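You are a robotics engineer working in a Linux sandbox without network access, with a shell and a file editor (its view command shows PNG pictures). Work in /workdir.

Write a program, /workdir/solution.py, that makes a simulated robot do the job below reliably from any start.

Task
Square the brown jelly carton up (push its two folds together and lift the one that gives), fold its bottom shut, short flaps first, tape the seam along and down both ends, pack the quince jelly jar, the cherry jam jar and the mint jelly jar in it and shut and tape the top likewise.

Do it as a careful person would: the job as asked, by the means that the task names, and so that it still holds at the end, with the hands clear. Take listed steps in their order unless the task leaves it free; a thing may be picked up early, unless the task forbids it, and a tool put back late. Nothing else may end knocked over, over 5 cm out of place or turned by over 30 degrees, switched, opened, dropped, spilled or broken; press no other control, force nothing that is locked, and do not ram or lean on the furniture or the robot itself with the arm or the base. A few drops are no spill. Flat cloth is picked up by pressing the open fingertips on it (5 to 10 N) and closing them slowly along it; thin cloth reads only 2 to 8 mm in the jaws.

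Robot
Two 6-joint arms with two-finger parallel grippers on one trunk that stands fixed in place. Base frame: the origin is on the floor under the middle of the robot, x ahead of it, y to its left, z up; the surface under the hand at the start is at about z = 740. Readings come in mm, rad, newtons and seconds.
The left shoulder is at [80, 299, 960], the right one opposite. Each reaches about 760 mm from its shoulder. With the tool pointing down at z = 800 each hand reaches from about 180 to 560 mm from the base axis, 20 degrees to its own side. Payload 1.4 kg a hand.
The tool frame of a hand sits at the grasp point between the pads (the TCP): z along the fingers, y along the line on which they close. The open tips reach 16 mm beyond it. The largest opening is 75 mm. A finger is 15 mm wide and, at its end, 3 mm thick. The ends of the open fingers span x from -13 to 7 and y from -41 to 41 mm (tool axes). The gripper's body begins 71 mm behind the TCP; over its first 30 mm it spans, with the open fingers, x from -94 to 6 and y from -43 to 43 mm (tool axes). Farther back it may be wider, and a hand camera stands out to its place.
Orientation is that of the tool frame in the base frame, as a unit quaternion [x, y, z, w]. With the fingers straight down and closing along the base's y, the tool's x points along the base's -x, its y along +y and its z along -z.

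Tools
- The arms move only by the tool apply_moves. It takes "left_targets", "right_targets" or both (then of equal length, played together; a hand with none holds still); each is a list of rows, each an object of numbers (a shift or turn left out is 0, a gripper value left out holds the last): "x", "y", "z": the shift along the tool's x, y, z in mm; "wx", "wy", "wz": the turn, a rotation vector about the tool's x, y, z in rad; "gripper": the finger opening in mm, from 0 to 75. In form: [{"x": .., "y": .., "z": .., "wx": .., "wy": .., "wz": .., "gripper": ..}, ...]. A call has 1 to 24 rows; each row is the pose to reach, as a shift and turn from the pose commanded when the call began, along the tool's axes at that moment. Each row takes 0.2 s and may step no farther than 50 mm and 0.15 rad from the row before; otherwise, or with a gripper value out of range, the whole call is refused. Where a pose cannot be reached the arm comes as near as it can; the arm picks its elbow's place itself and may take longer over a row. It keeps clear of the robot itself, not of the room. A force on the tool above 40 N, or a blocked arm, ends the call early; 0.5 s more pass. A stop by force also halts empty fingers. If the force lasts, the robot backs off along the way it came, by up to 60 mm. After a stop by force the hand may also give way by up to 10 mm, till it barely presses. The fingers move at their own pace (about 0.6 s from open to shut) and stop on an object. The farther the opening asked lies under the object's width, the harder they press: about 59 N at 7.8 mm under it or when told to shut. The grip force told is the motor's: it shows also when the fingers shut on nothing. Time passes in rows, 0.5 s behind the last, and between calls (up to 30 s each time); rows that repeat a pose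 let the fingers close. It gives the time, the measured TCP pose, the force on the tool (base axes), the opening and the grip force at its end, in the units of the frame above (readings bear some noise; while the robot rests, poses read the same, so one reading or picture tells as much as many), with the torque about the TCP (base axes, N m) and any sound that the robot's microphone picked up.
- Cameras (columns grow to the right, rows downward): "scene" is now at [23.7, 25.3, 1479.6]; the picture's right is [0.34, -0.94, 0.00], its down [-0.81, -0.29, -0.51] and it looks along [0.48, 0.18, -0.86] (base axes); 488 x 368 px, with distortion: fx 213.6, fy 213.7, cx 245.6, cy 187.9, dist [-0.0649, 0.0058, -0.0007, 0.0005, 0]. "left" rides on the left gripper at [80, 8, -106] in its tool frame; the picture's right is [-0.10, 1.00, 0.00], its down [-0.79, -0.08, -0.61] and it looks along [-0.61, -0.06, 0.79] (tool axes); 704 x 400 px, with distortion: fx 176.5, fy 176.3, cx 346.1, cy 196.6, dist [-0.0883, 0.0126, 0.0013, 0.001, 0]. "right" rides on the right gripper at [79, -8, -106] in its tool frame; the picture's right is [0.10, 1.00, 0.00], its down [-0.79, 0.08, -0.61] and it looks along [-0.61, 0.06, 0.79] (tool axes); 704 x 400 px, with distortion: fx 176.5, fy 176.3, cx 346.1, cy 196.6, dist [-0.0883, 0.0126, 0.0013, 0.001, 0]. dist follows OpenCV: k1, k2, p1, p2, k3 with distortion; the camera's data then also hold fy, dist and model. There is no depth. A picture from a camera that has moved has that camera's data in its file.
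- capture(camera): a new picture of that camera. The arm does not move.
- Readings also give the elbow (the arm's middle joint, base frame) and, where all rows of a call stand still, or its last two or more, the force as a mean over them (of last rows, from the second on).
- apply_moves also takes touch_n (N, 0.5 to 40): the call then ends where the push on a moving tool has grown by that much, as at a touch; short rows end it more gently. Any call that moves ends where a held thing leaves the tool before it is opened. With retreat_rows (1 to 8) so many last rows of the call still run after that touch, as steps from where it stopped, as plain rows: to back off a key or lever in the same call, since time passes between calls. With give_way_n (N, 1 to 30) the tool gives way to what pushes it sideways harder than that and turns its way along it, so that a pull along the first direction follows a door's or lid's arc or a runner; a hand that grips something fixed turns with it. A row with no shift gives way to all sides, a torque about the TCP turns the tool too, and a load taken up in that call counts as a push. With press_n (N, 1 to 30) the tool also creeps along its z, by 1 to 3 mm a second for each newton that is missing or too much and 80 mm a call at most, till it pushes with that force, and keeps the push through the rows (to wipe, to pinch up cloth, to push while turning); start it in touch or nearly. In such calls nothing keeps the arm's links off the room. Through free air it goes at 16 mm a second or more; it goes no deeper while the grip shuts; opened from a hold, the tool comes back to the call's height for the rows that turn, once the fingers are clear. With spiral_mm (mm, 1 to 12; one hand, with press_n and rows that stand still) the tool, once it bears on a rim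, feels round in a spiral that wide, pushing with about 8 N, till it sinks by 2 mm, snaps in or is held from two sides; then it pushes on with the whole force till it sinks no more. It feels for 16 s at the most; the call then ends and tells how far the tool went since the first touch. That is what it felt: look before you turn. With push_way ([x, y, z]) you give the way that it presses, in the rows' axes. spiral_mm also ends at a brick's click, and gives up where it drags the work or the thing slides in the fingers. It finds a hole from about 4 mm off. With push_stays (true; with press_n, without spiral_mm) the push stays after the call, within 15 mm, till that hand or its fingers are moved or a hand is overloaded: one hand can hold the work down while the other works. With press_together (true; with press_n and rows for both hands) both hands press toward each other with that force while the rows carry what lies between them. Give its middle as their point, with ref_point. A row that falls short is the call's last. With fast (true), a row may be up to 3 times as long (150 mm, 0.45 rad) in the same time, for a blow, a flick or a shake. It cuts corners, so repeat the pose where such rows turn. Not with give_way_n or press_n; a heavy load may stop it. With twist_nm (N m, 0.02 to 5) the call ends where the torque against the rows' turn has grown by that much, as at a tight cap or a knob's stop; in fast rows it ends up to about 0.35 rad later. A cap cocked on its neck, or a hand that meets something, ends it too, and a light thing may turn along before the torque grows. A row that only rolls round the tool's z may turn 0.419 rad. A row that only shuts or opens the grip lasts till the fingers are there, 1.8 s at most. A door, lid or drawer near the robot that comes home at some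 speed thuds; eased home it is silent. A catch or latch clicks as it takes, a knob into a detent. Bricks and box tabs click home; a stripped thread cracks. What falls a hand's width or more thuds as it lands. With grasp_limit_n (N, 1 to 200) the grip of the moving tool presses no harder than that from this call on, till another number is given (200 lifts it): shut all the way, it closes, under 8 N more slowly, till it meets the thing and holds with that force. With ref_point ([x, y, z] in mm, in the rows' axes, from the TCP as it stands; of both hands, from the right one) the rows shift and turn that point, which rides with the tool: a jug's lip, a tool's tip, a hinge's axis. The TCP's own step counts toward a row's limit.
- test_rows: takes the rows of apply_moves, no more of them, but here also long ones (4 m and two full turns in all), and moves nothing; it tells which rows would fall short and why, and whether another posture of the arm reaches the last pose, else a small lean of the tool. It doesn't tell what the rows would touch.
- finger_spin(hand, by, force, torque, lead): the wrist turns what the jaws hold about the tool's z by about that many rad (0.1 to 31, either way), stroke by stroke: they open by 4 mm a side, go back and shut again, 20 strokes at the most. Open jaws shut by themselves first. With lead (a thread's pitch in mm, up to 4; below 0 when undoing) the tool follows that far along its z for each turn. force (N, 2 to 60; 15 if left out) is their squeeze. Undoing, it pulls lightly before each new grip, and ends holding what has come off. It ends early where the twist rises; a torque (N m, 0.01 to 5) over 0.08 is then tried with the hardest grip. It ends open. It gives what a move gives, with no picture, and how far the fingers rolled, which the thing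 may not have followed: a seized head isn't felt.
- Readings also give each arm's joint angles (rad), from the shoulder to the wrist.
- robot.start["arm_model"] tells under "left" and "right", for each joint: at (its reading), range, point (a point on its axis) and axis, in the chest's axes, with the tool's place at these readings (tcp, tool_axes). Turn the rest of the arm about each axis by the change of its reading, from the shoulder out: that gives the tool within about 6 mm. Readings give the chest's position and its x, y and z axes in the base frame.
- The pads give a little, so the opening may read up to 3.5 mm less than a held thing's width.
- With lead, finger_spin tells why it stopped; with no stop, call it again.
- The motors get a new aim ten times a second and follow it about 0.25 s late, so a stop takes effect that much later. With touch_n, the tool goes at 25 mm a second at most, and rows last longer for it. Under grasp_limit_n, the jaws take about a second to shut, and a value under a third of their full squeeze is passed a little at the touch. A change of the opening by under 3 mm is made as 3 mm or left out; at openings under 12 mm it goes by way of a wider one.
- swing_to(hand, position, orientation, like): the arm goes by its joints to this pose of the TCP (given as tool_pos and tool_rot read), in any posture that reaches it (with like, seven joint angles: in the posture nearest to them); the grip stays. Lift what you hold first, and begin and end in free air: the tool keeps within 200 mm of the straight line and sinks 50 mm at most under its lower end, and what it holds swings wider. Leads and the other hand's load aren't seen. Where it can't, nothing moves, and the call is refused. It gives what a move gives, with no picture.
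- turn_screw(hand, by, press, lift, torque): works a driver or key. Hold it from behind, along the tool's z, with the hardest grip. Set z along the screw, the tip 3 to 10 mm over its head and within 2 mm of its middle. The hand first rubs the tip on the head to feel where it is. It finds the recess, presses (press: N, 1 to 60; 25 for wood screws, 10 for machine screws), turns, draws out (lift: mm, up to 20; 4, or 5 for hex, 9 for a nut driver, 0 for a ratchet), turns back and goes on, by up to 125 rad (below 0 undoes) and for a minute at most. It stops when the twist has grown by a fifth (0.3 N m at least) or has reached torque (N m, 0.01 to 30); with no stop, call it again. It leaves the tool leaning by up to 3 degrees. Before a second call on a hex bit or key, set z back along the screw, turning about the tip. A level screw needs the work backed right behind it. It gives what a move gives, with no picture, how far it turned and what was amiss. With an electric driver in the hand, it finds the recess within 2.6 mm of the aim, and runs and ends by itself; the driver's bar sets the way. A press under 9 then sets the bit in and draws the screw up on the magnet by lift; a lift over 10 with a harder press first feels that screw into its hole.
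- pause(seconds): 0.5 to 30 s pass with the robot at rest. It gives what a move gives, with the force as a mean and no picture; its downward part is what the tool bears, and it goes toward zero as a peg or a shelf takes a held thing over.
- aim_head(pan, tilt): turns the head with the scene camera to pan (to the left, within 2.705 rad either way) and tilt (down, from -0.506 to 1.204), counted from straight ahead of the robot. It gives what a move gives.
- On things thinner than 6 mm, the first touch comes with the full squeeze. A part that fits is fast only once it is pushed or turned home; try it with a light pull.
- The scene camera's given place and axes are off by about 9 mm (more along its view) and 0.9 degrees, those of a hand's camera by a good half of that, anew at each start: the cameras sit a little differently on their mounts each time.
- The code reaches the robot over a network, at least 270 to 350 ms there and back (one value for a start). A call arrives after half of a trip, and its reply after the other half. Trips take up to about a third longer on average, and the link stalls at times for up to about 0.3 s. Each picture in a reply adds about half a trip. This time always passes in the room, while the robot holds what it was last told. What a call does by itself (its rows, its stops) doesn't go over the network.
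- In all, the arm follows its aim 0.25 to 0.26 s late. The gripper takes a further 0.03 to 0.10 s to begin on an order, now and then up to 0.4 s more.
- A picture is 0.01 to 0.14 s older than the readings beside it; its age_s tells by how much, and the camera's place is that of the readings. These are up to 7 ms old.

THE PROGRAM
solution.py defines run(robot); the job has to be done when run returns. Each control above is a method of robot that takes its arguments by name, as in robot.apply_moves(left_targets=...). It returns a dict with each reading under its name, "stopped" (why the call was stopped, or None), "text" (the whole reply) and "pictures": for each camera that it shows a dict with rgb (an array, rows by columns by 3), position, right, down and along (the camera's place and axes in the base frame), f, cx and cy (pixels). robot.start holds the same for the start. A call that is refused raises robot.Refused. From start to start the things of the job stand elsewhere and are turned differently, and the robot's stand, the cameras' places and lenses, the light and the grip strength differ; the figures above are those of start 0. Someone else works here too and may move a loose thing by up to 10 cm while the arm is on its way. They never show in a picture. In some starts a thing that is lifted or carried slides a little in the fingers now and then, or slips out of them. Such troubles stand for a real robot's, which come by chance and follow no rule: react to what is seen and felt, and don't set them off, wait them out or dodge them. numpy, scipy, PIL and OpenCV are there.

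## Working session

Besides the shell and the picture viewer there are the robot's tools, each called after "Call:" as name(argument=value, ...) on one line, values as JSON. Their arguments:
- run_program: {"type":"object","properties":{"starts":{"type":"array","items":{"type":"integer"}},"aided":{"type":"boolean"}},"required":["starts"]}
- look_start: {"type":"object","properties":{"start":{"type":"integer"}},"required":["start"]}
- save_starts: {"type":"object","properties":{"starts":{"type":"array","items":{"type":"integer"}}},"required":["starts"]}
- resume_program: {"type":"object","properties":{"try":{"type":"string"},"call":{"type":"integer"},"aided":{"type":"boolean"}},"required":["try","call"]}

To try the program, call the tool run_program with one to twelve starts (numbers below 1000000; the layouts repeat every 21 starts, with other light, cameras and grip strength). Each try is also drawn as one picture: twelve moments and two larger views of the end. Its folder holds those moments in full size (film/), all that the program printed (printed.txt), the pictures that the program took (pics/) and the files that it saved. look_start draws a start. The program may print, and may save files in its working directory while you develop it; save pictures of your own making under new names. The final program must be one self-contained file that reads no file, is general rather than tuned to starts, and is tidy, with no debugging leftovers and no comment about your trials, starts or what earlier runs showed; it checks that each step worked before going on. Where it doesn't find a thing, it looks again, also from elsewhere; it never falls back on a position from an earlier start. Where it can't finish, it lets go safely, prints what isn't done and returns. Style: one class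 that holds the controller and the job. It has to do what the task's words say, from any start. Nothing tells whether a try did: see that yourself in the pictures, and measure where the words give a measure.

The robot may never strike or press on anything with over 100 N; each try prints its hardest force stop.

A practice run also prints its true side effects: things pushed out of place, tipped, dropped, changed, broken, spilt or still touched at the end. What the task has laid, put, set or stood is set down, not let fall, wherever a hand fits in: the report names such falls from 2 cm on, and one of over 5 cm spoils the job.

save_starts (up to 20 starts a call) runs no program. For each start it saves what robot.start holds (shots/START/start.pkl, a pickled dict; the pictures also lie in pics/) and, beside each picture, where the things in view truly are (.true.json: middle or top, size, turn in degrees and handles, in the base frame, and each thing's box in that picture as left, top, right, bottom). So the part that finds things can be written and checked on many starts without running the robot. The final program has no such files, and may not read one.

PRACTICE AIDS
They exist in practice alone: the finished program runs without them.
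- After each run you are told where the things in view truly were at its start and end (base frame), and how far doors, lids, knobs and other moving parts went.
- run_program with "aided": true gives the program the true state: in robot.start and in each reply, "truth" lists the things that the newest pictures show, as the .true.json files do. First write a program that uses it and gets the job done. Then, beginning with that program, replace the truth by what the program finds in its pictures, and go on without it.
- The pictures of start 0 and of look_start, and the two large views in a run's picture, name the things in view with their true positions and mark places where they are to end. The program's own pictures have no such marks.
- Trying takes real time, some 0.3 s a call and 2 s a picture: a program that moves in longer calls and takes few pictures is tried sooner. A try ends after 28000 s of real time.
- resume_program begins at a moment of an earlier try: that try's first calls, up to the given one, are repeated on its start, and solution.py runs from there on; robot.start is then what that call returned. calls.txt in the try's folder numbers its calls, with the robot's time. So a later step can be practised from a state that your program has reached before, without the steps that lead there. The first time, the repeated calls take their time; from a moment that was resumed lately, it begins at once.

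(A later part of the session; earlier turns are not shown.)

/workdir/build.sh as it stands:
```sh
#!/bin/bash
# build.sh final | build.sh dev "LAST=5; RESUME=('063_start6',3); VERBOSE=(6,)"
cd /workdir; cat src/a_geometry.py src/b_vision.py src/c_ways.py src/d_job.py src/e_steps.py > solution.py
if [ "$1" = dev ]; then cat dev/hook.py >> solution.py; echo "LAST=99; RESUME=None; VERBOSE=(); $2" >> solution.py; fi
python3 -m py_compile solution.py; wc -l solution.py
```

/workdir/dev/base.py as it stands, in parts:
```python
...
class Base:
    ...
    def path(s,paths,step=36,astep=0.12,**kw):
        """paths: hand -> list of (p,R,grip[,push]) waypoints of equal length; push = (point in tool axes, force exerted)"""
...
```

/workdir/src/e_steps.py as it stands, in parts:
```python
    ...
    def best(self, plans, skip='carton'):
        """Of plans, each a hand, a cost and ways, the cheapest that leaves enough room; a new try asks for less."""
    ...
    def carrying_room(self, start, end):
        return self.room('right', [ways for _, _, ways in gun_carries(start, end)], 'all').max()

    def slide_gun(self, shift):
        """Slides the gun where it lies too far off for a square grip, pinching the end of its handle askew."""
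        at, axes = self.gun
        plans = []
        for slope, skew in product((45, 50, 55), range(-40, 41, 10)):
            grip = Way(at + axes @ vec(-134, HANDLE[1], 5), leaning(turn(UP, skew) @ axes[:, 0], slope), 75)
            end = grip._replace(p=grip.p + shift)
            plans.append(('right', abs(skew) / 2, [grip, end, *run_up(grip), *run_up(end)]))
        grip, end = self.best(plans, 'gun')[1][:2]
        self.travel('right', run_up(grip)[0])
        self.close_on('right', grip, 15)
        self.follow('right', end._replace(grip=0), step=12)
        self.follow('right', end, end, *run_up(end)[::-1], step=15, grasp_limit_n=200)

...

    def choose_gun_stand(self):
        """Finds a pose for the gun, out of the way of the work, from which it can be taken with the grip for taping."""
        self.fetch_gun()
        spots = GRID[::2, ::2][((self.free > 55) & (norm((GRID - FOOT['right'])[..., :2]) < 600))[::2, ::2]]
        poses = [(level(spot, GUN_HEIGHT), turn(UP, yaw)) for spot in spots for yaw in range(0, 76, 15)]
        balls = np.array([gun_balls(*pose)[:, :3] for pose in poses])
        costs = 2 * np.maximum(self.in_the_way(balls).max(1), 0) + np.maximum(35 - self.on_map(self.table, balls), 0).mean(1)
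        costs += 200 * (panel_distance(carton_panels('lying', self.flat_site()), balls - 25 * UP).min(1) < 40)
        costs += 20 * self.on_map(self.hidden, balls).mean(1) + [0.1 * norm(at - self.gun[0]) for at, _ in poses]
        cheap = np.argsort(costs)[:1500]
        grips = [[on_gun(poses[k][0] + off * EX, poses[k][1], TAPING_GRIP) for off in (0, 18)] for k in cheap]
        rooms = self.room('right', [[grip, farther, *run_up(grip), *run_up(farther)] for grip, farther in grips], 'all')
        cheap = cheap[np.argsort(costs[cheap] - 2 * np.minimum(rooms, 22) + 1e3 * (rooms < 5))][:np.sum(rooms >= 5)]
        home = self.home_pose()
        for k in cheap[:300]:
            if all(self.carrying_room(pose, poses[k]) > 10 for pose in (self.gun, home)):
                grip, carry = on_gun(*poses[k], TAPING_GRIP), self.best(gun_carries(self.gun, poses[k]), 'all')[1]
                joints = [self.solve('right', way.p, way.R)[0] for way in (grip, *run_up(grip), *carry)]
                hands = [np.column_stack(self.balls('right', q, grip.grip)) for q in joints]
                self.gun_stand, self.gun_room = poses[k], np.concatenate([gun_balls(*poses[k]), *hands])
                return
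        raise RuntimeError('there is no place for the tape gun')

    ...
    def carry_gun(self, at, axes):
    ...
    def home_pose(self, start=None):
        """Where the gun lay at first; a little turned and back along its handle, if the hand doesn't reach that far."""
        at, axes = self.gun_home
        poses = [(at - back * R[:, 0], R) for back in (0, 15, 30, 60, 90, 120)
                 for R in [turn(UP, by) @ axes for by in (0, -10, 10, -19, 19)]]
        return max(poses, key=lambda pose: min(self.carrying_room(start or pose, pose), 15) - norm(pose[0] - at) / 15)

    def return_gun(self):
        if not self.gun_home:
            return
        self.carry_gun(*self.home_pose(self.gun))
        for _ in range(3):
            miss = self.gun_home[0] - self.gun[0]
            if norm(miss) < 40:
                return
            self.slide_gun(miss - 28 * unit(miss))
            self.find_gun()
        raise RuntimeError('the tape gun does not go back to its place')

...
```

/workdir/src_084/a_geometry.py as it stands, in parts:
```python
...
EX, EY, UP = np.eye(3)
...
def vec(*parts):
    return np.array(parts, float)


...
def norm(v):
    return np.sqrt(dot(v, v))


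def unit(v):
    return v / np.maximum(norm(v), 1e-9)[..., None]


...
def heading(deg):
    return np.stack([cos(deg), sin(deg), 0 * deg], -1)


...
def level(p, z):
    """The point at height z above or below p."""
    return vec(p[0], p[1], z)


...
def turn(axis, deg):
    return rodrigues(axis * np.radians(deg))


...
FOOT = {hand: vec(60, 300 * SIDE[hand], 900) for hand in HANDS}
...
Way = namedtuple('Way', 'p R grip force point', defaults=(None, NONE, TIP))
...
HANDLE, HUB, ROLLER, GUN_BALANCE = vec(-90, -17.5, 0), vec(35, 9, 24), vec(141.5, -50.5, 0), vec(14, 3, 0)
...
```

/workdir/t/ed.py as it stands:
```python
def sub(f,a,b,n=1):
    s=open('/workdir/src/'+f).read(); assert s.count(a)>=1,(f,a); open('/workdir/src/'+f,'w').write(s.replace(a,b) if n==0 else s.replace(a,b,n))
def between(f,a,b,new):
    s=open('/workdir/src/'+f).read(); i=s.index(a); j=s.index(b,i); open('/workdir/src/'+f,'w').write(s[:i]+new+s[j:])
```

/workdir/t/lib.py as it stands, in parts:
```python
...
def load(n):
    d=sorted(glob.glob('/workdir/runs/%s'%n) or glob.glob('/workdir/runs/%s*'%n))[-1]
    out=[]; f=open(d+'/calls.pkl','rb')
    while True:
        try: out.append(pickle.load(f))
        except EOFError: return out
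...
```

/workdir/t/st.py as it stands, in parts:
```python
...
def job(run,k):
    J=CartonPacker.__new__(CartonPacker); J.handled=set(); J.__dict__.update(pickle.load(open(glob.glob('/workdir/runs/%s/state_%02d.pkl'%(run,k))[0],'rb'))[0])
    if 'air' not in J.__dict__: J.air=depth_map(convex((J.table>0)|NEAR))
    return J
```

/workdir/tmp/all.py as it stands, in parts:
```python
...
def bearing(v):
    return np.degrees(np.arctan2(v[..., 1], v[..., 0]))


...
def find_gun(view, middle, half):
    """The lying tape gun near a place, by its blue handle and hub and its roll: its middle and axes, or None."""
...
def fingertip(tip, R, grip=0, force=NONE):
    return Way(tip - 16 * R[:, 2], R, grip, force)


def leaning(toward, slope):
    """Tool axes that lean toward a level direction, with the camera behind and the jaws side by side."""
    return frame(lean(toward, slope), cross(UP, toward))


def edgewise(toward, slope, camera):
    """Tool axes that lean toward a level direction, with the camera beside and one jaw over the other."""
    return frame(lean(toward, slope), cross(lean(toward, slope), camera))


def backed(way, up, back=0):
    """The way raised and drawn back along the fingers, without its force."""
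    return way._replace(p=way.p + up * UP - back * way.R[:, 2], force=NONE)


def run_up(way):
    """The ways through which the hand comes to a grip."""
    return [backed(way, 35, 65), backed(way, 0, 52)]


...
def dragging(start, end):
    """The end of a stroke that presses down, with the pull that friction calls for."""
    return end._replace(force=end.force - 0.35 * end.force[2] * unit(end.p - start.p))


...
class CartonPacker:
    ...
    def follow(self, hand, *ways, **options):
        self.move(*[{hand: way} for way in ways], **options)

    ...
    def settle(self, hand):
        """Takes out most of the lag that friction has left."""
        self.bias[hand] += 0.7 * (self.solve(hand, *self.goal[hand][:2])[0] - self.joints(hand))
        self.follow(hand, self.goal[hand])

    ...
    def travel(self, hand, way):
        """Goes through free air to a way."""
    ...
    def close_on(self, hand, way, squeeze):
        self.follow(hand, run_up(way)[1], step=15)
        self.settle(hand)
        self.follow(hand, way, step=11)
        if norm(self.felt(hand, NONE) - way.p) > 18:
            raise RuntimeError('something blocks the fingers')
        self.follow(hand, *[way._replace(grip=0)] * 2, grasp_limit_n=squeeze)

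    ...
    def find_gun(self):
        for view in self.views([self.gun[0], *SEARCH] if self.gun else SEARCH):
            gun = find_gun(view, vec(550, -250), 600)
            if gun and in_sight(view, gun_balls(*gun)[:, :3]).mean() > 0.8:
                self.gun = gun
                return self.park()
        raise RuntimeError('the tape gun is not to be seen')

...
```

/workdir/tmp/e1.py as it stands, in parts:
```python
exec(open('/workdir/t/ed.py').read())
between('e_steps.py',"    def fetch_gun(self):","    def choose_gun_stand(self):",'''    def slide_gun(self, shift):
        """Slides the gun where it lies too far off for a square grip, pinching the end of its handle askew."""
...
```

Call:
run_program(starts=[10,31], aided=true)

```text
start 10: the program ran to its end; ended at 272 s after 138 calls; force stops 0; side effects: none; picture: runs/085_start10/film.png
truly, at the start (base frame, mm): quince jelly jar middle [367.0, 50.0, 776.0], turned 95.0 degrees; brown jelly carton inside top [463.0, 188.0, 818.0], turned -62.0 degrees; cherry jam jar middle [517.0, 378.0, 776.0], turned -54.0 degrees; mint jelly jar middle [451.0, -70.0, 776.0], turned 66.0 degrees; brown jelly carton left bottom flap middle [411.0, 200.0, 748.0], turned to 0.0 degrees (shut 90.0, open 0.0); brown jelly carton left wall middle [486.0, 239.0, 748.0], turned to 2.0 degrees (shut 90.0, open 0.0); brown jelly carton front bottom flap middle [424.0, 167.0, 742.0], turned to 0.0 degrees (shut 90.0, open 0.0); brown jelly carton back bottom flap middle [494.0, 34.0, 751.0], turned to 0.0 degrees (shut 90.0, open 0.0); brown jelly carton left top flap middle [561.0, 279.0, 748.0], turned to 0.0 degrees (shut 90.0, open 0.0); brown jelly carton back wall middle [572.0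, 76.0, 751.0], turned to 178.0 degrees (shut 90.0, open 0.0)
truly, at the end (base frame, mm): brown jelly carton middle [502.0, 208.0, 742.0], turned -62.0 degrees; quince jelly jar middle [367.0, 50.0, 776.0], turned 95.0 degrees; brown jelly carton inside top [463.0, 188.0, 818.0], turned -62.0 degrees; cherry jam jar middle [517.0, 378.0, 776.0], turned -54.0 degrees; mint jelly jar middle [451.0, -70.0, 776.0], turned 66.0 degrees; brown jelly carton left bottom flap middle [411.0, 200.0, 748.0], turned to 0.0 degrees (shut 90.0, open 0.0); brown jelly carton left wall middle [486.0, 239.0, 748.0], turned to 2.0 degrees (shut 90.0, open 0.0); brown jelly carton front bottom flap middle [424.0, 167.0, 742.0], turned to 0.0 degrees (shut 90.0, open 0.0); brown jelly carton left top flap middle [561.0, 279.0, 748.0], turned to 0.0 degrees (shut 90.0, open 0.0)
truly, parts that move: brown jelly carton left bottom flap turns from 90 (shut) to 0 (open) degrees: 0 at the start, 0 to 0 on the way, 0 at the end; brown jelly carton left wall turns from 90 (shut) to 0 (open) degrees: 2 at the start, 2 to 2 on the way, 2 at the end; brown jelly carton front bottom flap turns from 90 (shut) to 0 (open) degrees: 0 at the start, 0 to 0 on the way, 0 at the end; brown jelly carton back bottom flap turns from 90 (shut) to 0 (open) degrees: 0 at the start, 0 to 0 on the way, 0 at the end; brown jelly carton left top flap turns from 90 (shut) to 0 (open) degrees: 0 at the start, 0 to 0 on the way, 0 at the end; brown jelly carton back wall turns from 90 (shut) to 0 (open) degrees: 178 at the start, 178 to 178 on the way, 178 at the end; brown jelly carton back top flap turns from 90 (shut) to 0 (open) degrees: 0 at the start, 0 to 0 on the way, 0 at the end; brown jelly carton front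 top flap turns from 90 (shut) to 0 (open) degrees: 0 at the start, 0 to 0 on the way, 0 at the end
Not done find a place for the tape gun stopped in row 10 (right hand): the arm was blocked (hand on something outside); the commanded pose is now the measured one

start 31: the program ran to its end; ended at 313 s after 141 calls; force stops 0; side effects: porch tape gun was pushed out of place; picture: runs/085_start31/film.png
truly, at the start (base frame, mm): quince jelly jar middle [367.0, 50.0, 776.0], turned 95.0 degrees; brown jelly carton inside top [463.0, 188.0, 818.0], turned -62.0 degrees; cherry jam jar middle [517.0, 378.0, 776.0], turned -54.0 degrees; mint jelly jar middle [451.0, -70.0, 776.0], turned 66.0 degrees; brown jelly carton left bottom flap middle [411.0, 200.0, 748.0], turned to 0.0 degrees (shut 90.0, open 0.0); brown jelly carton back bottom flap middle [494.0, 34.0, 751.0], turned to 0.0 degrees (shut 90.0, open 0.0); brown jelly carton front bottom flap middle [424.0, 167.0, 742.0], turned to 0.0 degrees (shut 90.0, open 0.0); brown jelly carton left wall middle [486.0, 239.0, 748.0], turned to 2.0 degrees (shut 90.0, open 0.0); brown jelly carton back wall middle [572.0, 76.0, 751.0], turned to 178.0 degrees (shut 90.0, open 0.0); brown jelly carton left top flap middle [561.0, 279.0, 748.0], turned to 0.0 degrees (shut 90.0, open 0.0)
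truly, at the end (base frame, mm): quince jelly jar middle [367.0, 50.0, 776.0], turned 95.0 degrees; brown jelly carton inside top [463.0, 188.0, 818.0], turned -62.0 degrees; cherry jam jar middle [517.0, 378.0, 776.0], turned -54.0 degrees; mint jelly jar middle [451.0, -70.0, 776.0], turned 66.0 degrees; brown jelly carton left bottom flap middle [411.0, 200.0, 748.0], turned to 0.0 degrees (shut 90.0, open 0.0); brown jelly carton left wall middle [486.0, 239.0, 748.0], turned to 2.0 degrees (shut 90.0, open 0.0); brown jelly carton front bottom flap middle [424.0, 167.0, 742.0], turned to 0.0 degrees (shut 90.0, open 0.0); brown jelly carton left top flap middle [561.0, 279.0, 748.0], turned to 0.0 degrees (shut 90.0, open 0.0)
truly, parts that move: brown jelly carton left bottom flap turns from 90 (shut) to 0 (open) degrees: 0 at the start, 0 to 0 on the way, 0 at the end; brown jelly carton back bottom flap turns from 90 (shut) to 0 (open) degrees: 0 at the start, 0 to 0 on the way, 0 at the end; brown jelly carton front bottom flap turns from 90 (shut) to 0 (open) degrees: 0 at the start, 0 to 0 on the way, 0 at the end; brown jelly carton left wall turns from 90 (shut) to 0 (open) degrees: 2 at the start, 2 to 2 on the way, 2 at the end; brown jelly carton back wall turns from 90 (shut) to 0 (open) degrees: 178 at the start, 178 to 178 on the way, 178 at the end; brown jelly carton left top flap turns from 90 (shut) to 0 (open) degrees: 0 at the start, 0 to 0 on the way, 0 at the end; brown jelly carton back top flap turns from 90 (shut) to 0 (open) degrees: 0 at the start, 0 to 0 on the way, 0 at the end; brown jelly carton front top flap turns from 90 (shut) to 0 (open) degrees: 0 at the start, 0 to 0 on the way, 0 at the end
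```

```bash
cd /workdir && for s in 10 31; do echo "--- $s"; sed -n '/== 2/,$p' runs/085_start$s/log.txt | cut -c1-200 | sed 's/ true .*//' | head -70; done
```

```text
--- 10
== 2 find the jars and the tape gun call 64 t=119 cpu=6
  #65 gun [ 874. -128.  769.] 55 1 | mint[451 -70 776]
  #73 jars quin[367.1  43.5] cher[518.4 367.6] mint[448.5 -76.6] | quin[367  50 776] cher[517 378 776] mint[451 -70 776]
  site [ 0. 10.  0.]
== 3 find a place for the tape gun call 73 t=129 cpu=8
    #75 r [ 778. -251.  822.] lag [-1. -1.  0.]
   !! #76 apply_moves stopped in row 10 (right hand): the arm was blocked (hand on something outside); the commanded pose is now the measured one ['stopped in row 10 (right hand): the arm was blocked 
TROUBLE #76 stopped in row 10 (right hand): the arm was blocked (hand on something outside); the commanded pose is now the measured one ['choose_gun_stand:1921', 'fetch_gun:1916', 'coax_gun:1903', 'fo
    #78 l [281. 429. 999.] lag [-1.  0.  0.] r [ 793. -253.  798.] lag [-1. -0. -1.]
    #79 r [ 748. -246.  898.] lag [ -3.  -0. -25.]
    #80 l [ 280.  430. 1000.] lag [ 0. -1. -1.]
    #82 r [ 280. -430. 1000.] lag [ 7. -1. 16.]
  #84 gun [ 871. -130.  769.] 51 1 | mint[451 -70 776]
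    #85 r [ 766. -249.  822.] lag [1. 1. 2.]
   !! #86 apply_moves stopped in row 10 (right hand): the arm was blocked (hand on something outside); the commanded pose is now the measured one ['stopped in row 10 (right hand): the arm was blocked 
TROUBLE #86 stopped in row 10 (right hand): the arm was blocked (hand on something outside); the commanded pose is now the measured one ['choose_gun_stand:1921', 'fetch_gun:1916', 'coax_gun:1903', 'fo
    #88 l [280. 429. 999.] lag [0. 0. 0.] r [ 783. -251.  799.] lag [-2. -1. -4.]
    #89 r [ 738. -244.  900.] lag [ -4.  -2. -25.]
    #90 l [ 280.  430. 1000.] lag [ 0. -0. -1.]
    #92 r [ 280. -430. 1000.] lag [10. -2. 12.]
    #95 r [ 765. -251.  822.] lag [-1. -0.  5.]
   !! #96 apply_moves stopped in row 10 (right hand): the arm was blocked (hand on something outside); the commanded pose is now the measured one ['stopped in row 10 (right hand): the arm was blocked 
TROUBLE #96 stopped in row 10 (right hand): the arm was blocked (hand on something outside); the commanded pose is now the measured one ['choose_gun_stand:1921', 'fetch_gun:1916', 'coax_gun:1903', 'fo
    #98 l [ 280.  430. 1000.] lag [ 0. -0. -0.] r [ 782. -254.  796.] lag [-0. -0. -0.]
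    #99 r [ 737. -246.  898.] lag [ -3.   0. -21.]
    #101 r [ 280. -430. 1000.] lag [ 9. -4. 14.]
    #104 r [ 759. -250.  822.] lag [-2. -1.  1.]
   !! #105 apply_moves stopped in row 10 (right hand): the arm was blocked (hand on something outside); the commanded pose is now the measured one ['stopped in row 10 (right hand): the arm was blocked
TROUBLE #105 stopped in row 10 (right hand): the arm was blocked (hand on something outside); the commanded pose is now the measured one ['choose_gun_stand:1921', 'fetch_gun:1916', 'coax_gun:1903', 'f
    #107 l [280. 430. 999.] lag [-0. -0. -0.] r [ 775. -251.  797.] lag [-1. -1. -1.]
    #108 r [ 730. -243.  898.] lag [ -3.   0. -20.]
    #110 r [ 280. -430. 1000.] lag [ 8.  0. 13.]
    #113 r [ 754. -249.  824.] lag [1. 1. 3.]
   !! #114 apply_moves stopped in row 10 (right hand): the arm was blocked (hand on something outside); the commanded pose is now the measured one ['stopped in row 10 (right hand): the arm was blocked
TROUBLE #114 stopped in row 10 (right hand): the arm was blocked (hand on something outside); the commanded pose is now the measured one ['choose_gun_stand:1921', 'fetch_gun:1916', 'coax_gun:1903', 'f
    #116 l [ 280.  430. 1000.] lag [0. 0. 0.] r [ 769. -249.  798.] lag [-0.  2. -0.]
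    #117 r [ 726. -242.  902.] lag [ -3.  -0. -24.]
    #119 r [ 280. -430. 1000.] lag [ 5. -0. 13.]
    #122 r [ 751. -247.  825.] lag [-0.  2.  2.]
   !! #123 apply_moves stopped in row 10 (right hand): the arm was blocked (hand on something outside); the commanded pose is now the measured one ['stopped in row 10 (right hand): the arm was blocked
TROUBLE #123 stopped in row 10 (right hand): the arm was blocked (hand on something outside); the commanded pose is now the measured one ['choose_gun_stand:1921', 'fetch_gun:1916', 'coax_gun:1903', 'f
    #125 l [ 280.  430. 1000.] lag [-0.  0. -0.] r [ 766. -248.  799.] lag [-1. -0. -2.]
    #126 r [ 725. -242.  906.] lag [ -5.  -3. -22.]
    #128 r [ 280. -430. 1000.] lag [ 7. -1. 12.]
    #131 r [ 749. -247.  825.] lag [-1. -1.  3.]
   !! #132 apply_moves stopped in row 10 (right hand): the arm was blocked (hand on something outside); the commanded pose is now the measured one ['stopped in row 10 (right hand): the arm was blocked
TROUBLE #132 stopped in row 10 (right hand): the arm was blocked (hand on something outside); the commanded pose is now the measured one ['choose_gun_stand:1921', 'fetch_gun:1916', 'coax_gun:1903', 'f
    #134 l [ 280.  430. 1000.] lag [-0. -0. -0.] r [ 764. -250.  798.] lag [-0. -0. -0.]
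    #135 r [ 723. -243.  905.] lag [ -4.   1. -21.]
    #137 r [ 280. -430. 1000.] lag [ 6. -0. 13.]
== END call 138 t=272
--- 31
== 2 find the jars and the tape gun call 59 t=118 cpu=5
  #60 gun [ 884. -114.  769.] 56 1 | mint[451 -70 776]
  #64 jars quin[374.4  54. ] cher[523.5 379.9] mint[449.6 -65.1] | quin[367  50 776] cher[517 378 776] mint[451 -70 776]
  site [20. 20.  0.]
== 3 find a place for the tape gun call 64 t=122 cpu=6
    #65 r [ 790. -239.  822.] lag [-1. -1.  0.]
   !! #66 apply_moves stopped in row 10 (right hand): the arm was blocked (hand on something outside); the commanded pose is now the measured one ['stopped in row 10 (right hand): the arm was blocked 
TROUBLE #66 stopped in row 10 (right hand): the arm was blocked (hand on something outside); the commanded pose is now the measured one ['choose_gun_stand:1921', 'fetch_gun:1916', 'coax_gun:1903', 'fo
    #68 l [ 278.  433. 1003.] lag [ 0. -1. -0.] r [ 805. -244.  794.] lag [-1. -0. -2.]
    #69 r [ 760. -237.  895.] lag [ -2.  -1. -25.]
    #70 l [ 280.  430. 1000.] lag [1. 1. 2.]
    #72 r [ 280. -430. 1000.] lag [ 7. -0. 14.]
    #75 r [ 781. -238.  822.] lag [-2. -2.  1.]
   !! #76 apply_moves stopped in row 10 (right hand): the arm was blocked (hand on something outside); the commanded pose is now the measured one ['stopped in row 10 (right hand): the arm was blocked 
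TROUBLE #76 stopped in row 10 (right hand): the arm was blocked (hand on something outside); the commanded pose is now the measured one ['choose_gun_stand:1921', 'fetch_gun:1916', 'coax_gun:1903', 'fo
    #78 l [ 279.  430. 1001.] lag [ 0. -0. -0.] r [ 797. -241.  798.] lag [-2. -0. -4.]
    #79 r [ 752. -234.  898.] lag [ -5.  -1. -25.]
    #80 l [ 280.  430. 1000.] lag [-1.  1.  1.]
    #82 r [ 280. -430. 1000.] lag [ 8. -4. 13.]
  #84 gun [ 878. -118.  769.] 50 1 | mint[451 -70 776]
    #85 r [ 771. -236.  822.] lag [-3. -0.  1.]
   !! #86 apply_moves stopped in row 10 (right hand): the arm was blocked (hand on something outside); the commanded pose is now the measured one ['stopped in row 10 (right hand): the arm was blocked 
TROUBLE #86 stopped in row 10 (right hand): the arm was blocked (hand on something outside); the commanded pose is now the measured one ['choose_gun_stand:1921', 'fetch_gun:1916', 'coax_gun:1903', 'fo
    #88 l [ 279.  430. 1001.] lag [ 0.  1. -0.] r [ 788. -240.  797.] lag [-1. -0. -2.]
    #89 r [ 744. -233.  898.] lag [ -3.  -1. -22.]
    #90 l [ 280.  430. 1000.] lag [0. 1. 0.]
    #92 r [ 280. -430. 1000.] lag [ 6. -4. 13.]
  #94 gun [ 872. -122.  769.] 48 1 | mint[451 -70 776]
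    #95 r [ 762. -238.  822.] lag [-1. -1.  3.]
   !! #96 apply_moves stopped in row 10 (right hand): the arm was blocked (hand on something outside); the commanded pose is now the measured one ['stopped in row 10 (right hand): the arm was blocked 
TROUBLE #96 stopped in row 10 (right hand): the arm was blocked (hand on something outside); the commanded pose is now the measured one ['choose_gun_stand:1921', 'fetch_gun:1916', 'coax_gun:1903', 'fo
    #98 l [ 280.  431. 1000.] lag [ 0. -0. -0.] r [ 777. -240.  798.] lag [-2. -1. -5.]
    #99 r [ 732. -234.  899.] lag [ -2.  -2. -25.]
    #101 r [ 280. -430. 1000.] lag [ 8.  1. 16.]
    #104 r [ 760. -237.  824.] lag [-1.  1.  3.]
   !! #105 apply_moves stopped in row 10 (right hand): the arm was blocked (hand on something outside); the commanded pose is now the measured one ['stopped in row 10 (right hand): the arm was blocked
TROUBLE #105 stopped in row 10 (right hand): the arm was blocked (hand on something outside); the commanded pose is now the measured one ['choose_gun_stand:1921', 'fetch_gun:1916', 'coax_gun:1903', 'f
    #107 l [ 280.  431. 1000.] lag [-0.  0. -0.] r [ 774. -239.  797.] lag [-1. -0. -3.]
    #108 r [ 731. -233.  901.] lag [ -1.  -3. -24.]
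    #110 r [ 280. -430. 1000.] lag [ 8. -1. 15.]
    #113 r [ 754. -237.  825.] lag [ 1. -2.  4.]
    #114 r [ 766. -239.  792.] lag [-3. -3. -4.]
    #115 r [ 677. -247.  825.] lag [-1.  1. -5.]
    #116 r [ 280. -430. 1000.] lag [ 1. -2. -0.]
  #117 gun [ 862. -134.  769.] 41 1 | mint[451 -70 776]
    #118 r [ 739. -239.  825.] lag [-1.  0.  1.]
   !! #119 apply_moves stopped in row 10 (right hand): the arm was blocked (hand on something outside); the commanded pose is now the measured one ['stopped in row 10 (right hand): the arm was blocked
TROUBLE #119 stopped in row 10 (right hand): the arm was blocked (hand on something outside); the commanded pose is now the measured one ['choose_gun_stand:1921', 'fetch_gun:1916', 'coax_gun:1903', 'f
    #121 l [ 280.  431. 1000.] lag [ 0.  0. -0.] r [ 754. -240.  797.] lag [-1. -0. -1.]
    #122 r [ 713. -233.  905.] lag [ -5.  -2. -23.]
    #123 l [ 280.  430. 1000.] lag [0. 0. 0.]
    #125 r [ 280. -430. 1000.] lag [ 5. -3. 10.]
    #128 r [ 737. -238.  825.] lag [-4.  1.  1.]
    #129 r [ 750. -240.  792.] lag [-3. -0. -4.]
    #130 r [ 660. -248.  825.] lag [-1.  1. -4.]
    #131 r [ 280. -430. 1000.] lag [ 0.  0. -1.]
  #132 gun [ 850. -151.  769.] 33 1 | mint[451 -70 776]
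    #133 r [ 696. -251.  846.] lag [-3. -4. -1.]
    #134 r [ 706. -249.  804.] lag [-3. -6.  1.]
    #135 r [ 706. -249.  804.] lag [ 2. -0.  4.]
    #136 r [ 747. -239.  774.] lag [2. 1. 2.]
    #137 r [ 747. -239.  774.] lag [-0. 10. -2.]
    #138 r [ 638. -249.  774.] lag [6. 4. 0.]
    #139 r [ 586. -261.  846.] lag [ 7.  4. -1.]
    #140 r [ 280. -430. 1000.] lag [ 2.  3. -0.]
  #141 gun [ 764. -190.  769.] 14 1 | mint[451 -70 776]
== END call 141 t=312
```

View /workdir/runs/085_start31/film.png

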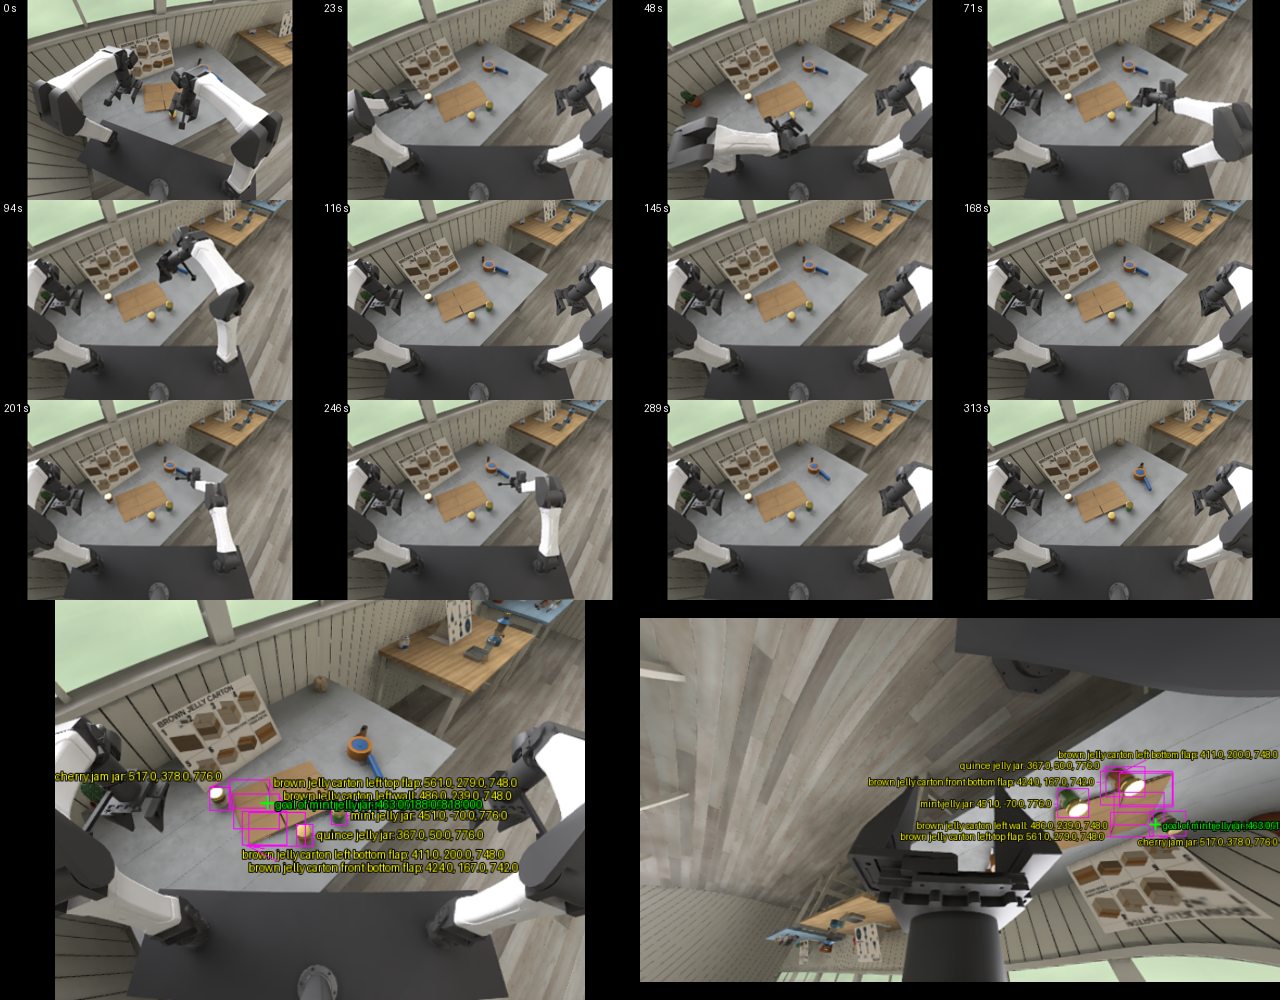

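```bash
cd /workdir && cat t/lib.py | head -40; python3 - <<'E'
import pickle,sys
sys.path.insert(0,'/workdir/t')
import numpy as np
np.set_printoptions(precision=1,suppress=True,linewidth=200)
f=open('runs/085_start31/calls.pkl','rb'); C=[]
while True:
    try: C.append(pickle.load(f))
    except EOFError: break
for n in (65,66,104,105,113,114,115,128,129,130):
    name,kw,r=C[n]
    print(n,name,r['right_tool_pos'],r['right_ft_force'],np.round(r['right_joint angles'],2).tolist(),len(kw.get('right_targets',[])), np.array([[x['x'],x['y'],x['z']] for x in kw.get('right_targets',[])])[-4:].round(0).tolist())
print(C[66][2]['text'][:700])
E
grep -n "STIFFNESS =\|GUN_WEIGHT =\|HANDLE =\|GUN_BALANCE =\|FOOT =\|^LOWER\|^UPPER" src/*.py
```

```text
import pickle,glob,sys,time
exec(open('/workdir/src/a_geometry.py').read()); exec(open('/workdir/src/b_vision.py').read())
np.set_printoptions(precision=1,suppress=True,linewidth=190)
def load(n):
    d=sorted(glob.glob('/workdir/runs/%s'%n) or glob.glob('/workdir/runs/%s*'%n))[-1]
    out=[]; f=open(d+'/calls.pkl','rb')
    while True:
        try: out.append(pickle.load(f))
        except EOFError: return out
def reading(r,h): return np.array(r[h+'_tool_pos']),Rotation.from_quat(r[h+'_tool_rot']).as_matrix()
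def mounts(start):
    M={'scene':(NONE,np.eye(3)),'cast':{n:colour_cast(make_view(p)) for n,p in start['pictures'].items()}}
    for h in HANDS:
        v=make_view(start['pictures'][h]); p,R=reading(start,h); M[h]=(R.T@(v.eye-p),R.T@v.axes)
    return M
def view_of(pic,name,last,M,est):
    v=make_view(pic,M['cast'][name]); v.name=name; v.mount=M[name]; v.told=(v.eye,v.axes); v.loads=[]; v.rgb=pic['rgb']
    if name!='scene':
        R=v.axes@M[name][1].T; v.q=solve(name,v.eye-R@M[name][0],R)[0]
    place_camera(v,est); C=[];Rr=[]
    for h in HANDS:
        c,r=arm_balls(true_chain(h,est[PARTS[h]],solve(h,*reading(last,h))[0]),last[h+'_grip_width'])
        if h==name: c,r=c[:8],r[:8]
        C.append(c);Rr.append(r)
    v.balls=(np.concatenate(C),np.concatenate(Rr)); return v
def truth_flat(r):
    for t in r.get('truth',[]):
        if t['name']=='brown jelly carton inside':
            return np.r_[(np.array(t['top'])+turn(UP,t['yaw'])@[75,44,0])[:2],t['yaw']]
def draw(v,panels,im=None,sc=2):
    im=cv2.resize(v.rgb[...,::-1].copy(),None,fx=sc,fy=sc,interpolation=cv2.INTER_CUBIC)
    rim,lift,pts,across,off=match_outline(v,panels,3)
    for p,o in zip(project(v,pts),off): cv2.circle(im,tuple(np.round((p+.5)*sc-.5).astype(int)),1,(0,255,0) if abs(o)<1.2 else (0,0,255),-1)
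    return im
def sheet(ims,cols,name='/workdir/tmp/m.png'):
    h=max(i.shape[0] for i in ims); w=max(i.shape[1] for i in ims); M=np.zeros(((len(ims)+cols-1)//cols*h,cols*w,3),np.uint8)
    for k,i in enumerate(ims): M[k//cols*h:k//cols*h+i.shape[0],k%cols*w:k%cols*w+i.shape[1]]=i
    cv2.imwrite(name,M)
def truth_state(r,psi_hint=None):
    """stance, state from the truth; unknown flaps nan"""
65 apply_moves [790.9, -236.1, 826.8] [-10.1, -1.3, 1.7] [0.08, 1.33, 0.0, 0.84, -0.14, 1.79, 1.61] 18 [[-470.0, 136.0, 150.0], [-487.0, 156.0, 156.0], [-501.0, 176.0, 162.0], [-512.0, 196.0, 167.0]]
66 apply_moves [807.2, -238.9, 799.7] [-0.7, 0.2, 0.0] [0.07, 1.52, 0.0, 0.58, -0.11, 1.79, 1.62] 10 [[2.0, -22.0, 26.0], [1.0, -61.0, 29.0], [-1.0, -99.0, 29.0], [-3.0, -138.0, 27.0]]
104 apply_moves [760.1, -232.4, 828.7] [-12.2, -1.2, 2.0] [0.09, 1.17, 0.0, 1.09, -0.17, 1.78, 1.62] 17 [[-434.0, 137.0, 149.0], [-453.0, 157.0, 156.0], [-469.0, 177.0, 161.0], [-482.0, 198.0, 166.0]]
105 apply_moves [776.1, -234.6, 800.0] [0.6, -0.1, -0.6] [0.08, 1.32, 0.0, 0.94, -0.19, 1.77, 1.62] 10 [[2.0, -22.0, 27.0], [1.0, -58.0, 31.0], [-1.0, -93.0, 32.0], [-3.0, -130.0, 31.0]]
113 apply_moves [757.1, -235.4, 832.6] [6.6, 0.8, -0.7] [0.08, 1.16, 0.0, 1.05, -0.04, 1.76, 1.62] 17 [[-425.0, 137.0, 146.0], [-445.0, 157.0, 153.0], [-462.0, 177.0, 159.0], [-476.0, 198.0, 165.0]]
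114 apply_moves [763.2, -237.4, 785.0] [-10.8, 0.0, 10.1] [0.07, 1.31, 0.0, 0.92, -0.02, 1.76, 1.61] 10 [[2.0, -21.0, 29.0], [1.0, -55.0, 34.0], [-0.0, -90.0, 36.0], [-2.0, -125.0, 37.0]]
115 apply_moves [677.5, -242.3, 821.5] [1.7, 0.7, -3.5] [0.08, 0.9, 0.0, 1.64, -0.36, 1.77, 1.61] 19 [[-20.0, 33.0, -95.0], [-21.0, 39.0, -102.0], [-22.0, 45.0, -108.0], [-24.0, 51.0, -115.0]]
128 apply_moves [736.0, -233.7, 829.4] [-5.3, -0.8, 2.0] [0.09, 1.08, 0.0, 1.23, -0.14, 1.78, 1.62] 17 [[-410.0, 137.0, 148.0], [-430.0, 156.0, 155.0], [-446.0, 176.0, 160.0], [-460.0, 196.0, 165.0]]
129 apply_moves [746.1, -236.2, 785.0] [-9.4, -0.3, 10.5] [0.08, 1.22, 0.0, 1.09, -0.12, 1.78, 1.62] 10 [[2.0, -21.0, 29.0], [1.0, -55.0, 33.0], [-1.0, -88.0, 35.0], [-2.0, -123.0, 35.0]]
130 apply_moves [660.5, -243.9, 821.6] [-1.4, -0.6, -1.1] [0.08, 0.85, 0.0, 1.73, -0.4, 1.76, 1.62] 19 [[-20.0, 32.0, -93.0], [-21.0, 37.0, -99.0], [-22.0, 43.0, -106.0], [-23.0, 49.0, -113.0]]
clock: 131.5
left_tool_pos: [278.6, 423.6, 1004.9]
left_tool_rot: [0.033, 0.999, -0.023, -0.021]
left_ft_force: [-0.5, -0.6, -0.4]
left_moment: [-0.01, 0.0, -0.01]
left_grip_width: 75.1
left_finger_force: 0.1
left_joint angles: [-0.443, 0.119, 0.0, 1.609, 1.473, 1.55, -0.511]
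left_elbow: [106.0, 321.9, 1222.0]
right_tool_pos: [807.2, -238.9, 799.7]
right_tool_rot: [0.626, 0.557, 0.341, 0.426]
right_ft_force: [-0.7, 0.2, 0.0]
right_moment: [0.07, -0.13, -0.04]
right_grip_width: 0.0
right_finger_force: 39.9
right_joint angles: [0.072, 1.522, 0.0, 0.585, -0.106, 1.791, 1.618]
right_elbow: [342.9, -279.1, 973.0]
right joints allow a turn about the tool's z of: [0.349, -0.524]
chest position: [-0
src/a_geometry.py:105:LOWER = vec(-2.583, -1.536, 0.035, -1.536, 0.035, -2.059)
src/a_geometry.py:106:UPPER = vec(3.019, 2.059, 3.054, 1.536, 3.107, 2.059)
src/a_geometry.py:107:UPPER_ARM, FOREARM, CRANK, WRIST = 264.0, np.hypot(245, 60), np.arctan2(60, 245), 74.0
src/a_geometry.py:108:STIFFNESS = vec(80, 80, 80, 10, 10, 10)                     # N m / rad, of the motors
src/a_geometry.py:112:FOOT = {hand: vec(60, 300 * SIDE[hand], 900) for hand in HANDS}
src/a_geometry.py:278:GUN_HEIGHT, GUN_WEIGHT = TABLE + 29, 4.7
src/a_geometry.py:279:HANDLE, HUB, ROLLER, GUN_BALANCE = vec(-90, -17.5, 0), vec(35, 9, 24), vec(141.5, -50.5, 0), vec(14, 3, 0)
```

```bash
cd /workdir && sed -n 268,281p src/a_geometry.py; grep -n "def find_gun" -B22 -A32 src/b_vision.py
```

```text
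# Points round every panel: its number, the place on it, and the outward direction, both in its two edges.
RIM = np.array([(k, *place, *outward) for k in range(12) for side in (0, 1)
                for count, flip in ((15 if k % 2 else 22, 1), (9, -1)) for t in (np.arange(count) + 0.5) / count
                for place, outward in [((t, side)[::flip], (0, 2 * side - 1)[::flip])]])


# ---------------------------------------------------------------- jars and tape gun

JAR_TOP, LID_RADIUS, JAR_WEIGHT = TABLE + 72, 25.5, 2.5
# The gun's own axes: x from the handle to the head, y toward the roll, z along the roll's axle.
GUN_HEIGHT, GUN_WEIGHT = TABLE + 29, 4.7
HANDLE, HUB, ROLLER, GUN_BALANCE = vec(-90, -17.5, 0), vec(35, 9, 24), vec(141.5, -50.5, 0), vec(14, 3, 0)
GUN_BALLS = vec(*[(35 + 26 * cos(a), 9 + 26 * sin(a), 0, 30) for a in range(0, 360, 60)], (100, -25, 0, 30),
                (135, -45, 0, 28), (-25, 8, 0, 28), *[(x, -17.5, 0, 20) for x in (-50, -80, -110, -138)])
276-    axes = heading(np.arange(0, 360, 20))
277-    fits = np.array([lying_jar_fit(view, places[likely, None], axes) for view in views])
278-    weights = shown[:, likely, None]
279-    means = (fits * weights).sum(0) / (weights.sum(0) + 0.5)
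280-    k, turned = np.unravel_index(means.argmax(), means.shape)
281-    place, views = places[likely[k]], [view for view, shows in zip(views, shown[:, likely[k]]) if shows]
282-    if means.max() < 0.2:
283-        return None
284-    pose, score = climb(lambda pose: np.mean([lying_jar_fit(view, level(pose, place[2]), heading(pose[2])) for view in views]),
285-                        np.r_[place[:2], bearing(axes[turned])], vec(3, 3, 5))
286-    rays = unit(place - vec(*[view.eye for view in views]))
287-    jar = SimpleNamespace(at=level(pose, place[2]), axis=heading(pose[2]), sure=norm(rays[:, None] - rays).max() > 0.35)
288-    return jar if score > 0.45 else None
289-
290-
291-def lid_rise(finds):
292-    """How far above a standing jar's lid the rays to its finds meet. Too alike, they give a lying jar's height."""
293-    places, slopes = vec(*[jar.at for jar in finds]), vec(*[(jar.eye - jar.at) / (jar.eye - jar.at)[2] for jar in finds])
294-    slopes -= slopes.mean(0)
295-    return (-np.sum(places * slopes) - 45 * 0.07) / (np.sum(slopes ** 2) + 0.07)
296-
297-
298:def find_gun(view, middle, half):
299-    """The lying tape gun near a place, by its blue handle and hub and its roll: its middle and axes, or None."""
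300-    blue, orange = ramp(-view.warm, 0.1, 0.25), ramp(view.warm, 0.15, 0.3)
301-    patch = plan_view(NONE, 80, 5, 0).reshape(-1, 3)
302-    bar, hub, ring = patch[np.abs(patch[:, 1]) <= 35], patch[norm(patch) < 35], patch[np.abs(norm(patch) - 44) < 7]
303-    weight = np.clip(np.minimum(1.4 - np.abs(bar[:, 1]) / 18, 5 - np.abs(bar[:, 0]) / 14), -0.5, 1)
304-    weight /= weight.clip(0).sum()
305-
306-    def score(pose):
307-        handle, R = level(pose, GUN_HEIGHT), turn(UP, pose[2])
308-        top = level(handle + R @ (HUB - HANDLE), GUN_HEIGHT + HUB[2])
309-        parts = [look_up(view, *part, 0.3) for part in ((blue, handle + bar @ R.T), (blue, top + hub), (orange - blue, top + ring))]
310-        return (parts[0] @ weight + 0.6 * parts[1].mean() + 0.4 * parts[2].mean()) / 2
311-
312-    grid = plan_view(middle, half, 6, GUN_HEIGHT)
313-    mask = (sample(blue, project(view, grid)) > 0.5) & in_picture(view, project(view, grid))
314-    _, labels, stats, _ = cv2.connectedComponentsWithStats(mask.astype(np.uint8))
315-    spots = [grid[labels == k].mean(0)[:2] for k in np.argsort(-stats[:, 4])[:6] if k and stats[k, 4] > 20]
316-    guesses = [np.r_[spot, yaw] for spot in spots for yaw in range(0, 360, 15)]
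317-    if not guesses:
318-        return None
319-    pose, fit = climb(score, max(guesses, key=score), vec(6, 6, 3))
320-    axes = turn(UP, pose[2])
321-    at = level(pose, GUN_HEIGHT) - axes @ HANDLE
322-    return (at, axes) if fit > 0.58 and slant(view, at) < 1.45 else None
323-
324-
325-def hub_shift(view, at, axes):
326-    """How far the held gun's hub is from where it should be, along the gun's axes."""
327-    spokes = heading(np.arange(0, 360, 10)) @ axes.T
328-    hub = at + axes @ HUB
329-    spokes = spokes[in_picture(view, project(view, hub + 40 * spokes), 8)]
330-
```

```bash
cd /workdir && python3 - <<'E'
exec(open('/workdir/t/ed.py').read())
between('e_steps.py',"    def slide_gun(self, shift):","    def choose_gun_stand(self):",'''    def pull_gun(self, inward):
        """Draws the gun nearer where it lies too far off for a square grip, pinching the end of its handle askew."""
        at, axes = self.gun
        plans = []
        for slope, skew in product((45, 50, 55), range(-40, 41, 10)):
            grip = Way(at + axes @ (BUTT + vec(16, 0, 5)), leaning(turn(UP, skew) @ axes[:, 0], slope), 75)
            end = grip._replace(p=grip.p + 110 * inward)
            plans.append(('right', abs(skew) / 2, [grip, end, *run_up(grip), *run_up(end)]))
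        grip, end = self.best(plans, 'gun')[1][:2]
        self.travel('right', run_up(grip)[0])
        self.close_on('right', grip, 15)
        self.follow('right', end._replace(grip=0), step=12)
        self.follow('right', end, end, *run_up(end)[::-1], step=15, grasp_limit_n=200)

    def swivel_gun(self, inward):
        """Turns the gun's handle toward the robot under one fingertip, with the arm stretched to its very end."""
        at, axes = self.gun
        tip, plans = at + axes @ (BUTT + vec(7, 0, 12)), []
        stroke = 70 * unit(np.sign(axes[:, 1] @ inward) * axes[:, 1] + 0.3 * inward) - 10 * UP
        for slope, side in product((56, 60, 64), (1, -1)):
            way = fingertip(tip, edgewise(turn(UP, -14 * side) @ -inward, slope, side * EY), 0, -4.5 * UP)
            plans.append(('right', 1.5 * slope, [way, way._replace(p=way.p + stroke), backed(way, 25, 15)]))
        way, end, above = self.best(plans, 'gun')[1]
        self.travel('right', above)
        self.follow('right', backed(way, 10), backed(way, 0), way, step=6)
        self.follow('right', dragging(way, end), end, backed(end, 0), backed(end, 45), step=10)

    def push_gun(self, shift):
        """Pushes the gun at the end of its handle, and toward its point of balance so that it keeps its heading."""
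        at, axes = self.gun
        butt, line, plans = at + axes @ BUTT, axes @ unit(GUN_BALANCE - BUTT), []
        for slope, skew in product((40, 50, 58), range(-40, 41, 10)):
            way = fingertip(butt - 20 * line, leaning(turn(UP, skew) @ line, slope), 12)
            end = fingertip(butt + (shift @ line) * line, way.R, 12, 2 * line)
            plans.append(('right', abs(skew) / 2, [backed(way, 45, 10), way, end, backed(end, 0, 25), backed(end, 45, 40)]))
        ways = self.best(plans, 'gun')[1]
        self.travel('right', ways[0])
        self.follow('right', ways[1], step=15)
        self.settle('right')
        self.follow('right', *ways[2:], step=10)

    def fetch_gun(self):
        for _ in range(5):
            self.find_gun()
            if self.carrying_room(self.gun, self.gun) > 10:
                return
            inward = level(FOOT['right'] - self.gun[0] - self.gun[1] @ BUTT, 0)
            (self.pull_gun if norm(inward) < 698 else self.swivel_gun)(unit(inward))
        raise RuntimeError('the tape gun does not come nearer')

''')
sub('e_steps.py',"""            miss = self.gun_home[0] - self.gun[0]
            if norm(miss) < 40:
                return
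            self.slide_gun(miss - 28 * unit(miss))
            self.find_gun()""","""            if norm(self.gun_home[0] - self.gun[0]) < 36:
                return
            self.push_gun(self.gun_home[0] - self.gun[0])
            self.find_gun()""")
sub('a_geometry.py',"GUN_BALLS =","BUTT = vec(-150, -17.5, 0)\nGUN_BALLS =")
E
cat t/ed.py; grep -n "def level" -A4 src/a_geometry.py; sed -n '/def carry_gun/,/def put_gun/p' src/e_steps.py
```

```text
def sub(f,a,b,n=1):
    s=open('/workdir/src/'+f).read(); assert s.count(a)>=1,(f,a); open('/workdir/src/'+f,'w').write(s.replace(a,b) if n==0 else s.replace(a,b,n))
def between(f,a,b,new):
    s=open('/workdir/src/'+f).read(); i=s.index(a); j=s.index(b,i); open('/workdir/src/'+f,'w').write(s[:i]+new+s[j:])
67:def level(p, z):
68-    """The point at height z above or below p."""
69-    return vec(p[0], p[1], z)
70-
71-
    def carry_gun(self, at, axes):
        for _ in range(3):
            self.find_gun()
            if norm(at - self.gun[0]) < 25 and angle_between(axes, self.gun[1]) < 0.2:
                return
            start, end = self.best(gun_carries(self.gun, (at, axes)), 'gun')[1][:2]
            self.take_gun(start._replace(p=(start.p - self.gun[0]) @ self.gun[1], R=self.gun[1].T @ start.R))
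            self.put_gun(end, (at, axes))
        raise RuntimeError('the tape gun does not stay where it is laid')

    def home_pose(self, start=None):
        """Where the gun lay at first; a little turned and back along its handle, if the hand doesn't reach that far."""
        at, axes = self.gun_home
        poses = [(at - back * R[:, 0], R) for back in (0, 15, 30, 60, 90, 120)
                 for R in [turn(UP, by) @ axes for by in (0, -10, 10, -19, 19)]]
        return max(poses, key=lambda pose: min(self.carrying_room(start or pose, pose), 15) - norm(pose[0] - at) / 15)

    def return_gun(self):
        if not self.gun_home:
            return
        self.carry_gun(*self.home_pose(self.gun))
        for _ in range(3):
            if norm(self.gun_home[0] - self.gun[0]) < 36:
                return
            self.push_gun(self.gun_home[0] - self.gun[0])
            self.find_gun()
        raise RuntimeError('the tape gun does not go back to its place')

    def put_gun(self, way, pose):
```

```bash
cd /workdir && python3 - <<'E'
exec(open('/workdir/t/ed.py').read())
sub('e_steps.py',"""        self.carry_gun(*self.home_pose(self.gun))
""","""        self.find_gun()
        if self.carrying_room(self.gun, self.gun) > 0:
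            self.carry_gun(*self.home_pose(self.gun))
""")
E
cat t/st.py; cat > tmp/k3.py <<'E'
__name__='x'; exec(open('/workdir/t/st.py').read())
for run in ('085_start10','085_start31'):
    J=job(run,3); home=J.gun
    J.travel=lambda h,w: print('  travel',w.p,w.R[:,2].round(2)); J.follow=lambda h,*w,**k: print('  follow',[x.p.round().tolist() for x in w]); J.settle=lambda h:0
    J.swivel_gun(unit(level(FOOT['right']-home[0]-home[1]@BUTT,0)))
    J.gun=J.home_pose(); print(J.gun[0],bearing(J.gun[1][:,0])); J.push_gun(home[0]-J.gun[0])
E
python3 tmp/k3.py
```

```text
import sys,types,pickle,glob
exec(''.join(open('/workdir/src/%s.py'%f).read() for f in 'a_geometry b_vision c_ways d_job e_steps'.split()))
sys.modules['waymod']=types.ModuleType('waymod'); sys.modules['waymod'].Way=Way
np.set_printoptions(precision=1,suppress=True,linewidth=190)
def job(run,k):
    J=CartonPacker.__new__(CartonPacker); J.handled=set(); J.__dict__.update(pickle.load(open(glob.glob('/workdir/runs/%s/state_%02d.pkl'%(run,k))[0],'rb'))[0])
    if 'air' not in J.__dict__: J.air=depth_map(convex((J.table>0)|NEAR))
    return J
  travel [ 778.6 -249.4  819.6] [ 0.9 -0.2 -0.4]
  follow [[792.0, -252.0, 798.0], [792.0, -252.0, 788.0], [792.0, -252.0, 788.0]]
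  follow [[729.0, -221.0, 778.0], [729.0, -221.0, 778.0], [729.0, -221.0, 778.0], [729.0, -221.0, 823.0]]
[ 776.8 -198.   769. ] 35.74999999999999
  travel [ 632.1 -325.4  827.8] [ 0.7  0.5 -0.5]
  follow [[639.0, -321.0, 777.0]]
  follow [[741.0, -226.0, 777.0], [723.0, -238.0, 791.0], [713.0, -245.0, 844.0]]
  travel [ 791.  -237.1  819.6] [ 0.9 -0.2 -0.4]
  follow [[804.0, -239.0, 798.0], [804.0, -239.0, 788.0], [804.0, -239.0, 788.0]]
  follow [[741.0, -209.0, 778.0], [741.0, -209.0, 778.0], [741.0, -209.0, 778.0], [741.0, -209.0, 823.0]]
[ 788.2 -185.8  769. ] 36.875
  travel [ 644.1 -312.6  827.8] [ 0.8  0.3 -0.5]
  follow [[652.0, -309.0, 777.0]]
  follow [[752.0, -213.0, 777.0], [733.0, -221.0, 791.0], [721.0, -226.0, 844.0]]
```

```bash
cd /workdir && ./build.sh dev "VERBOSE=(3,4); PRE='''job.steps=lambda job=job: (lambda s: s[:4]+s[-2:])(CartonPacker.steps(job))'''"
```

```text
2312 solution.py
```

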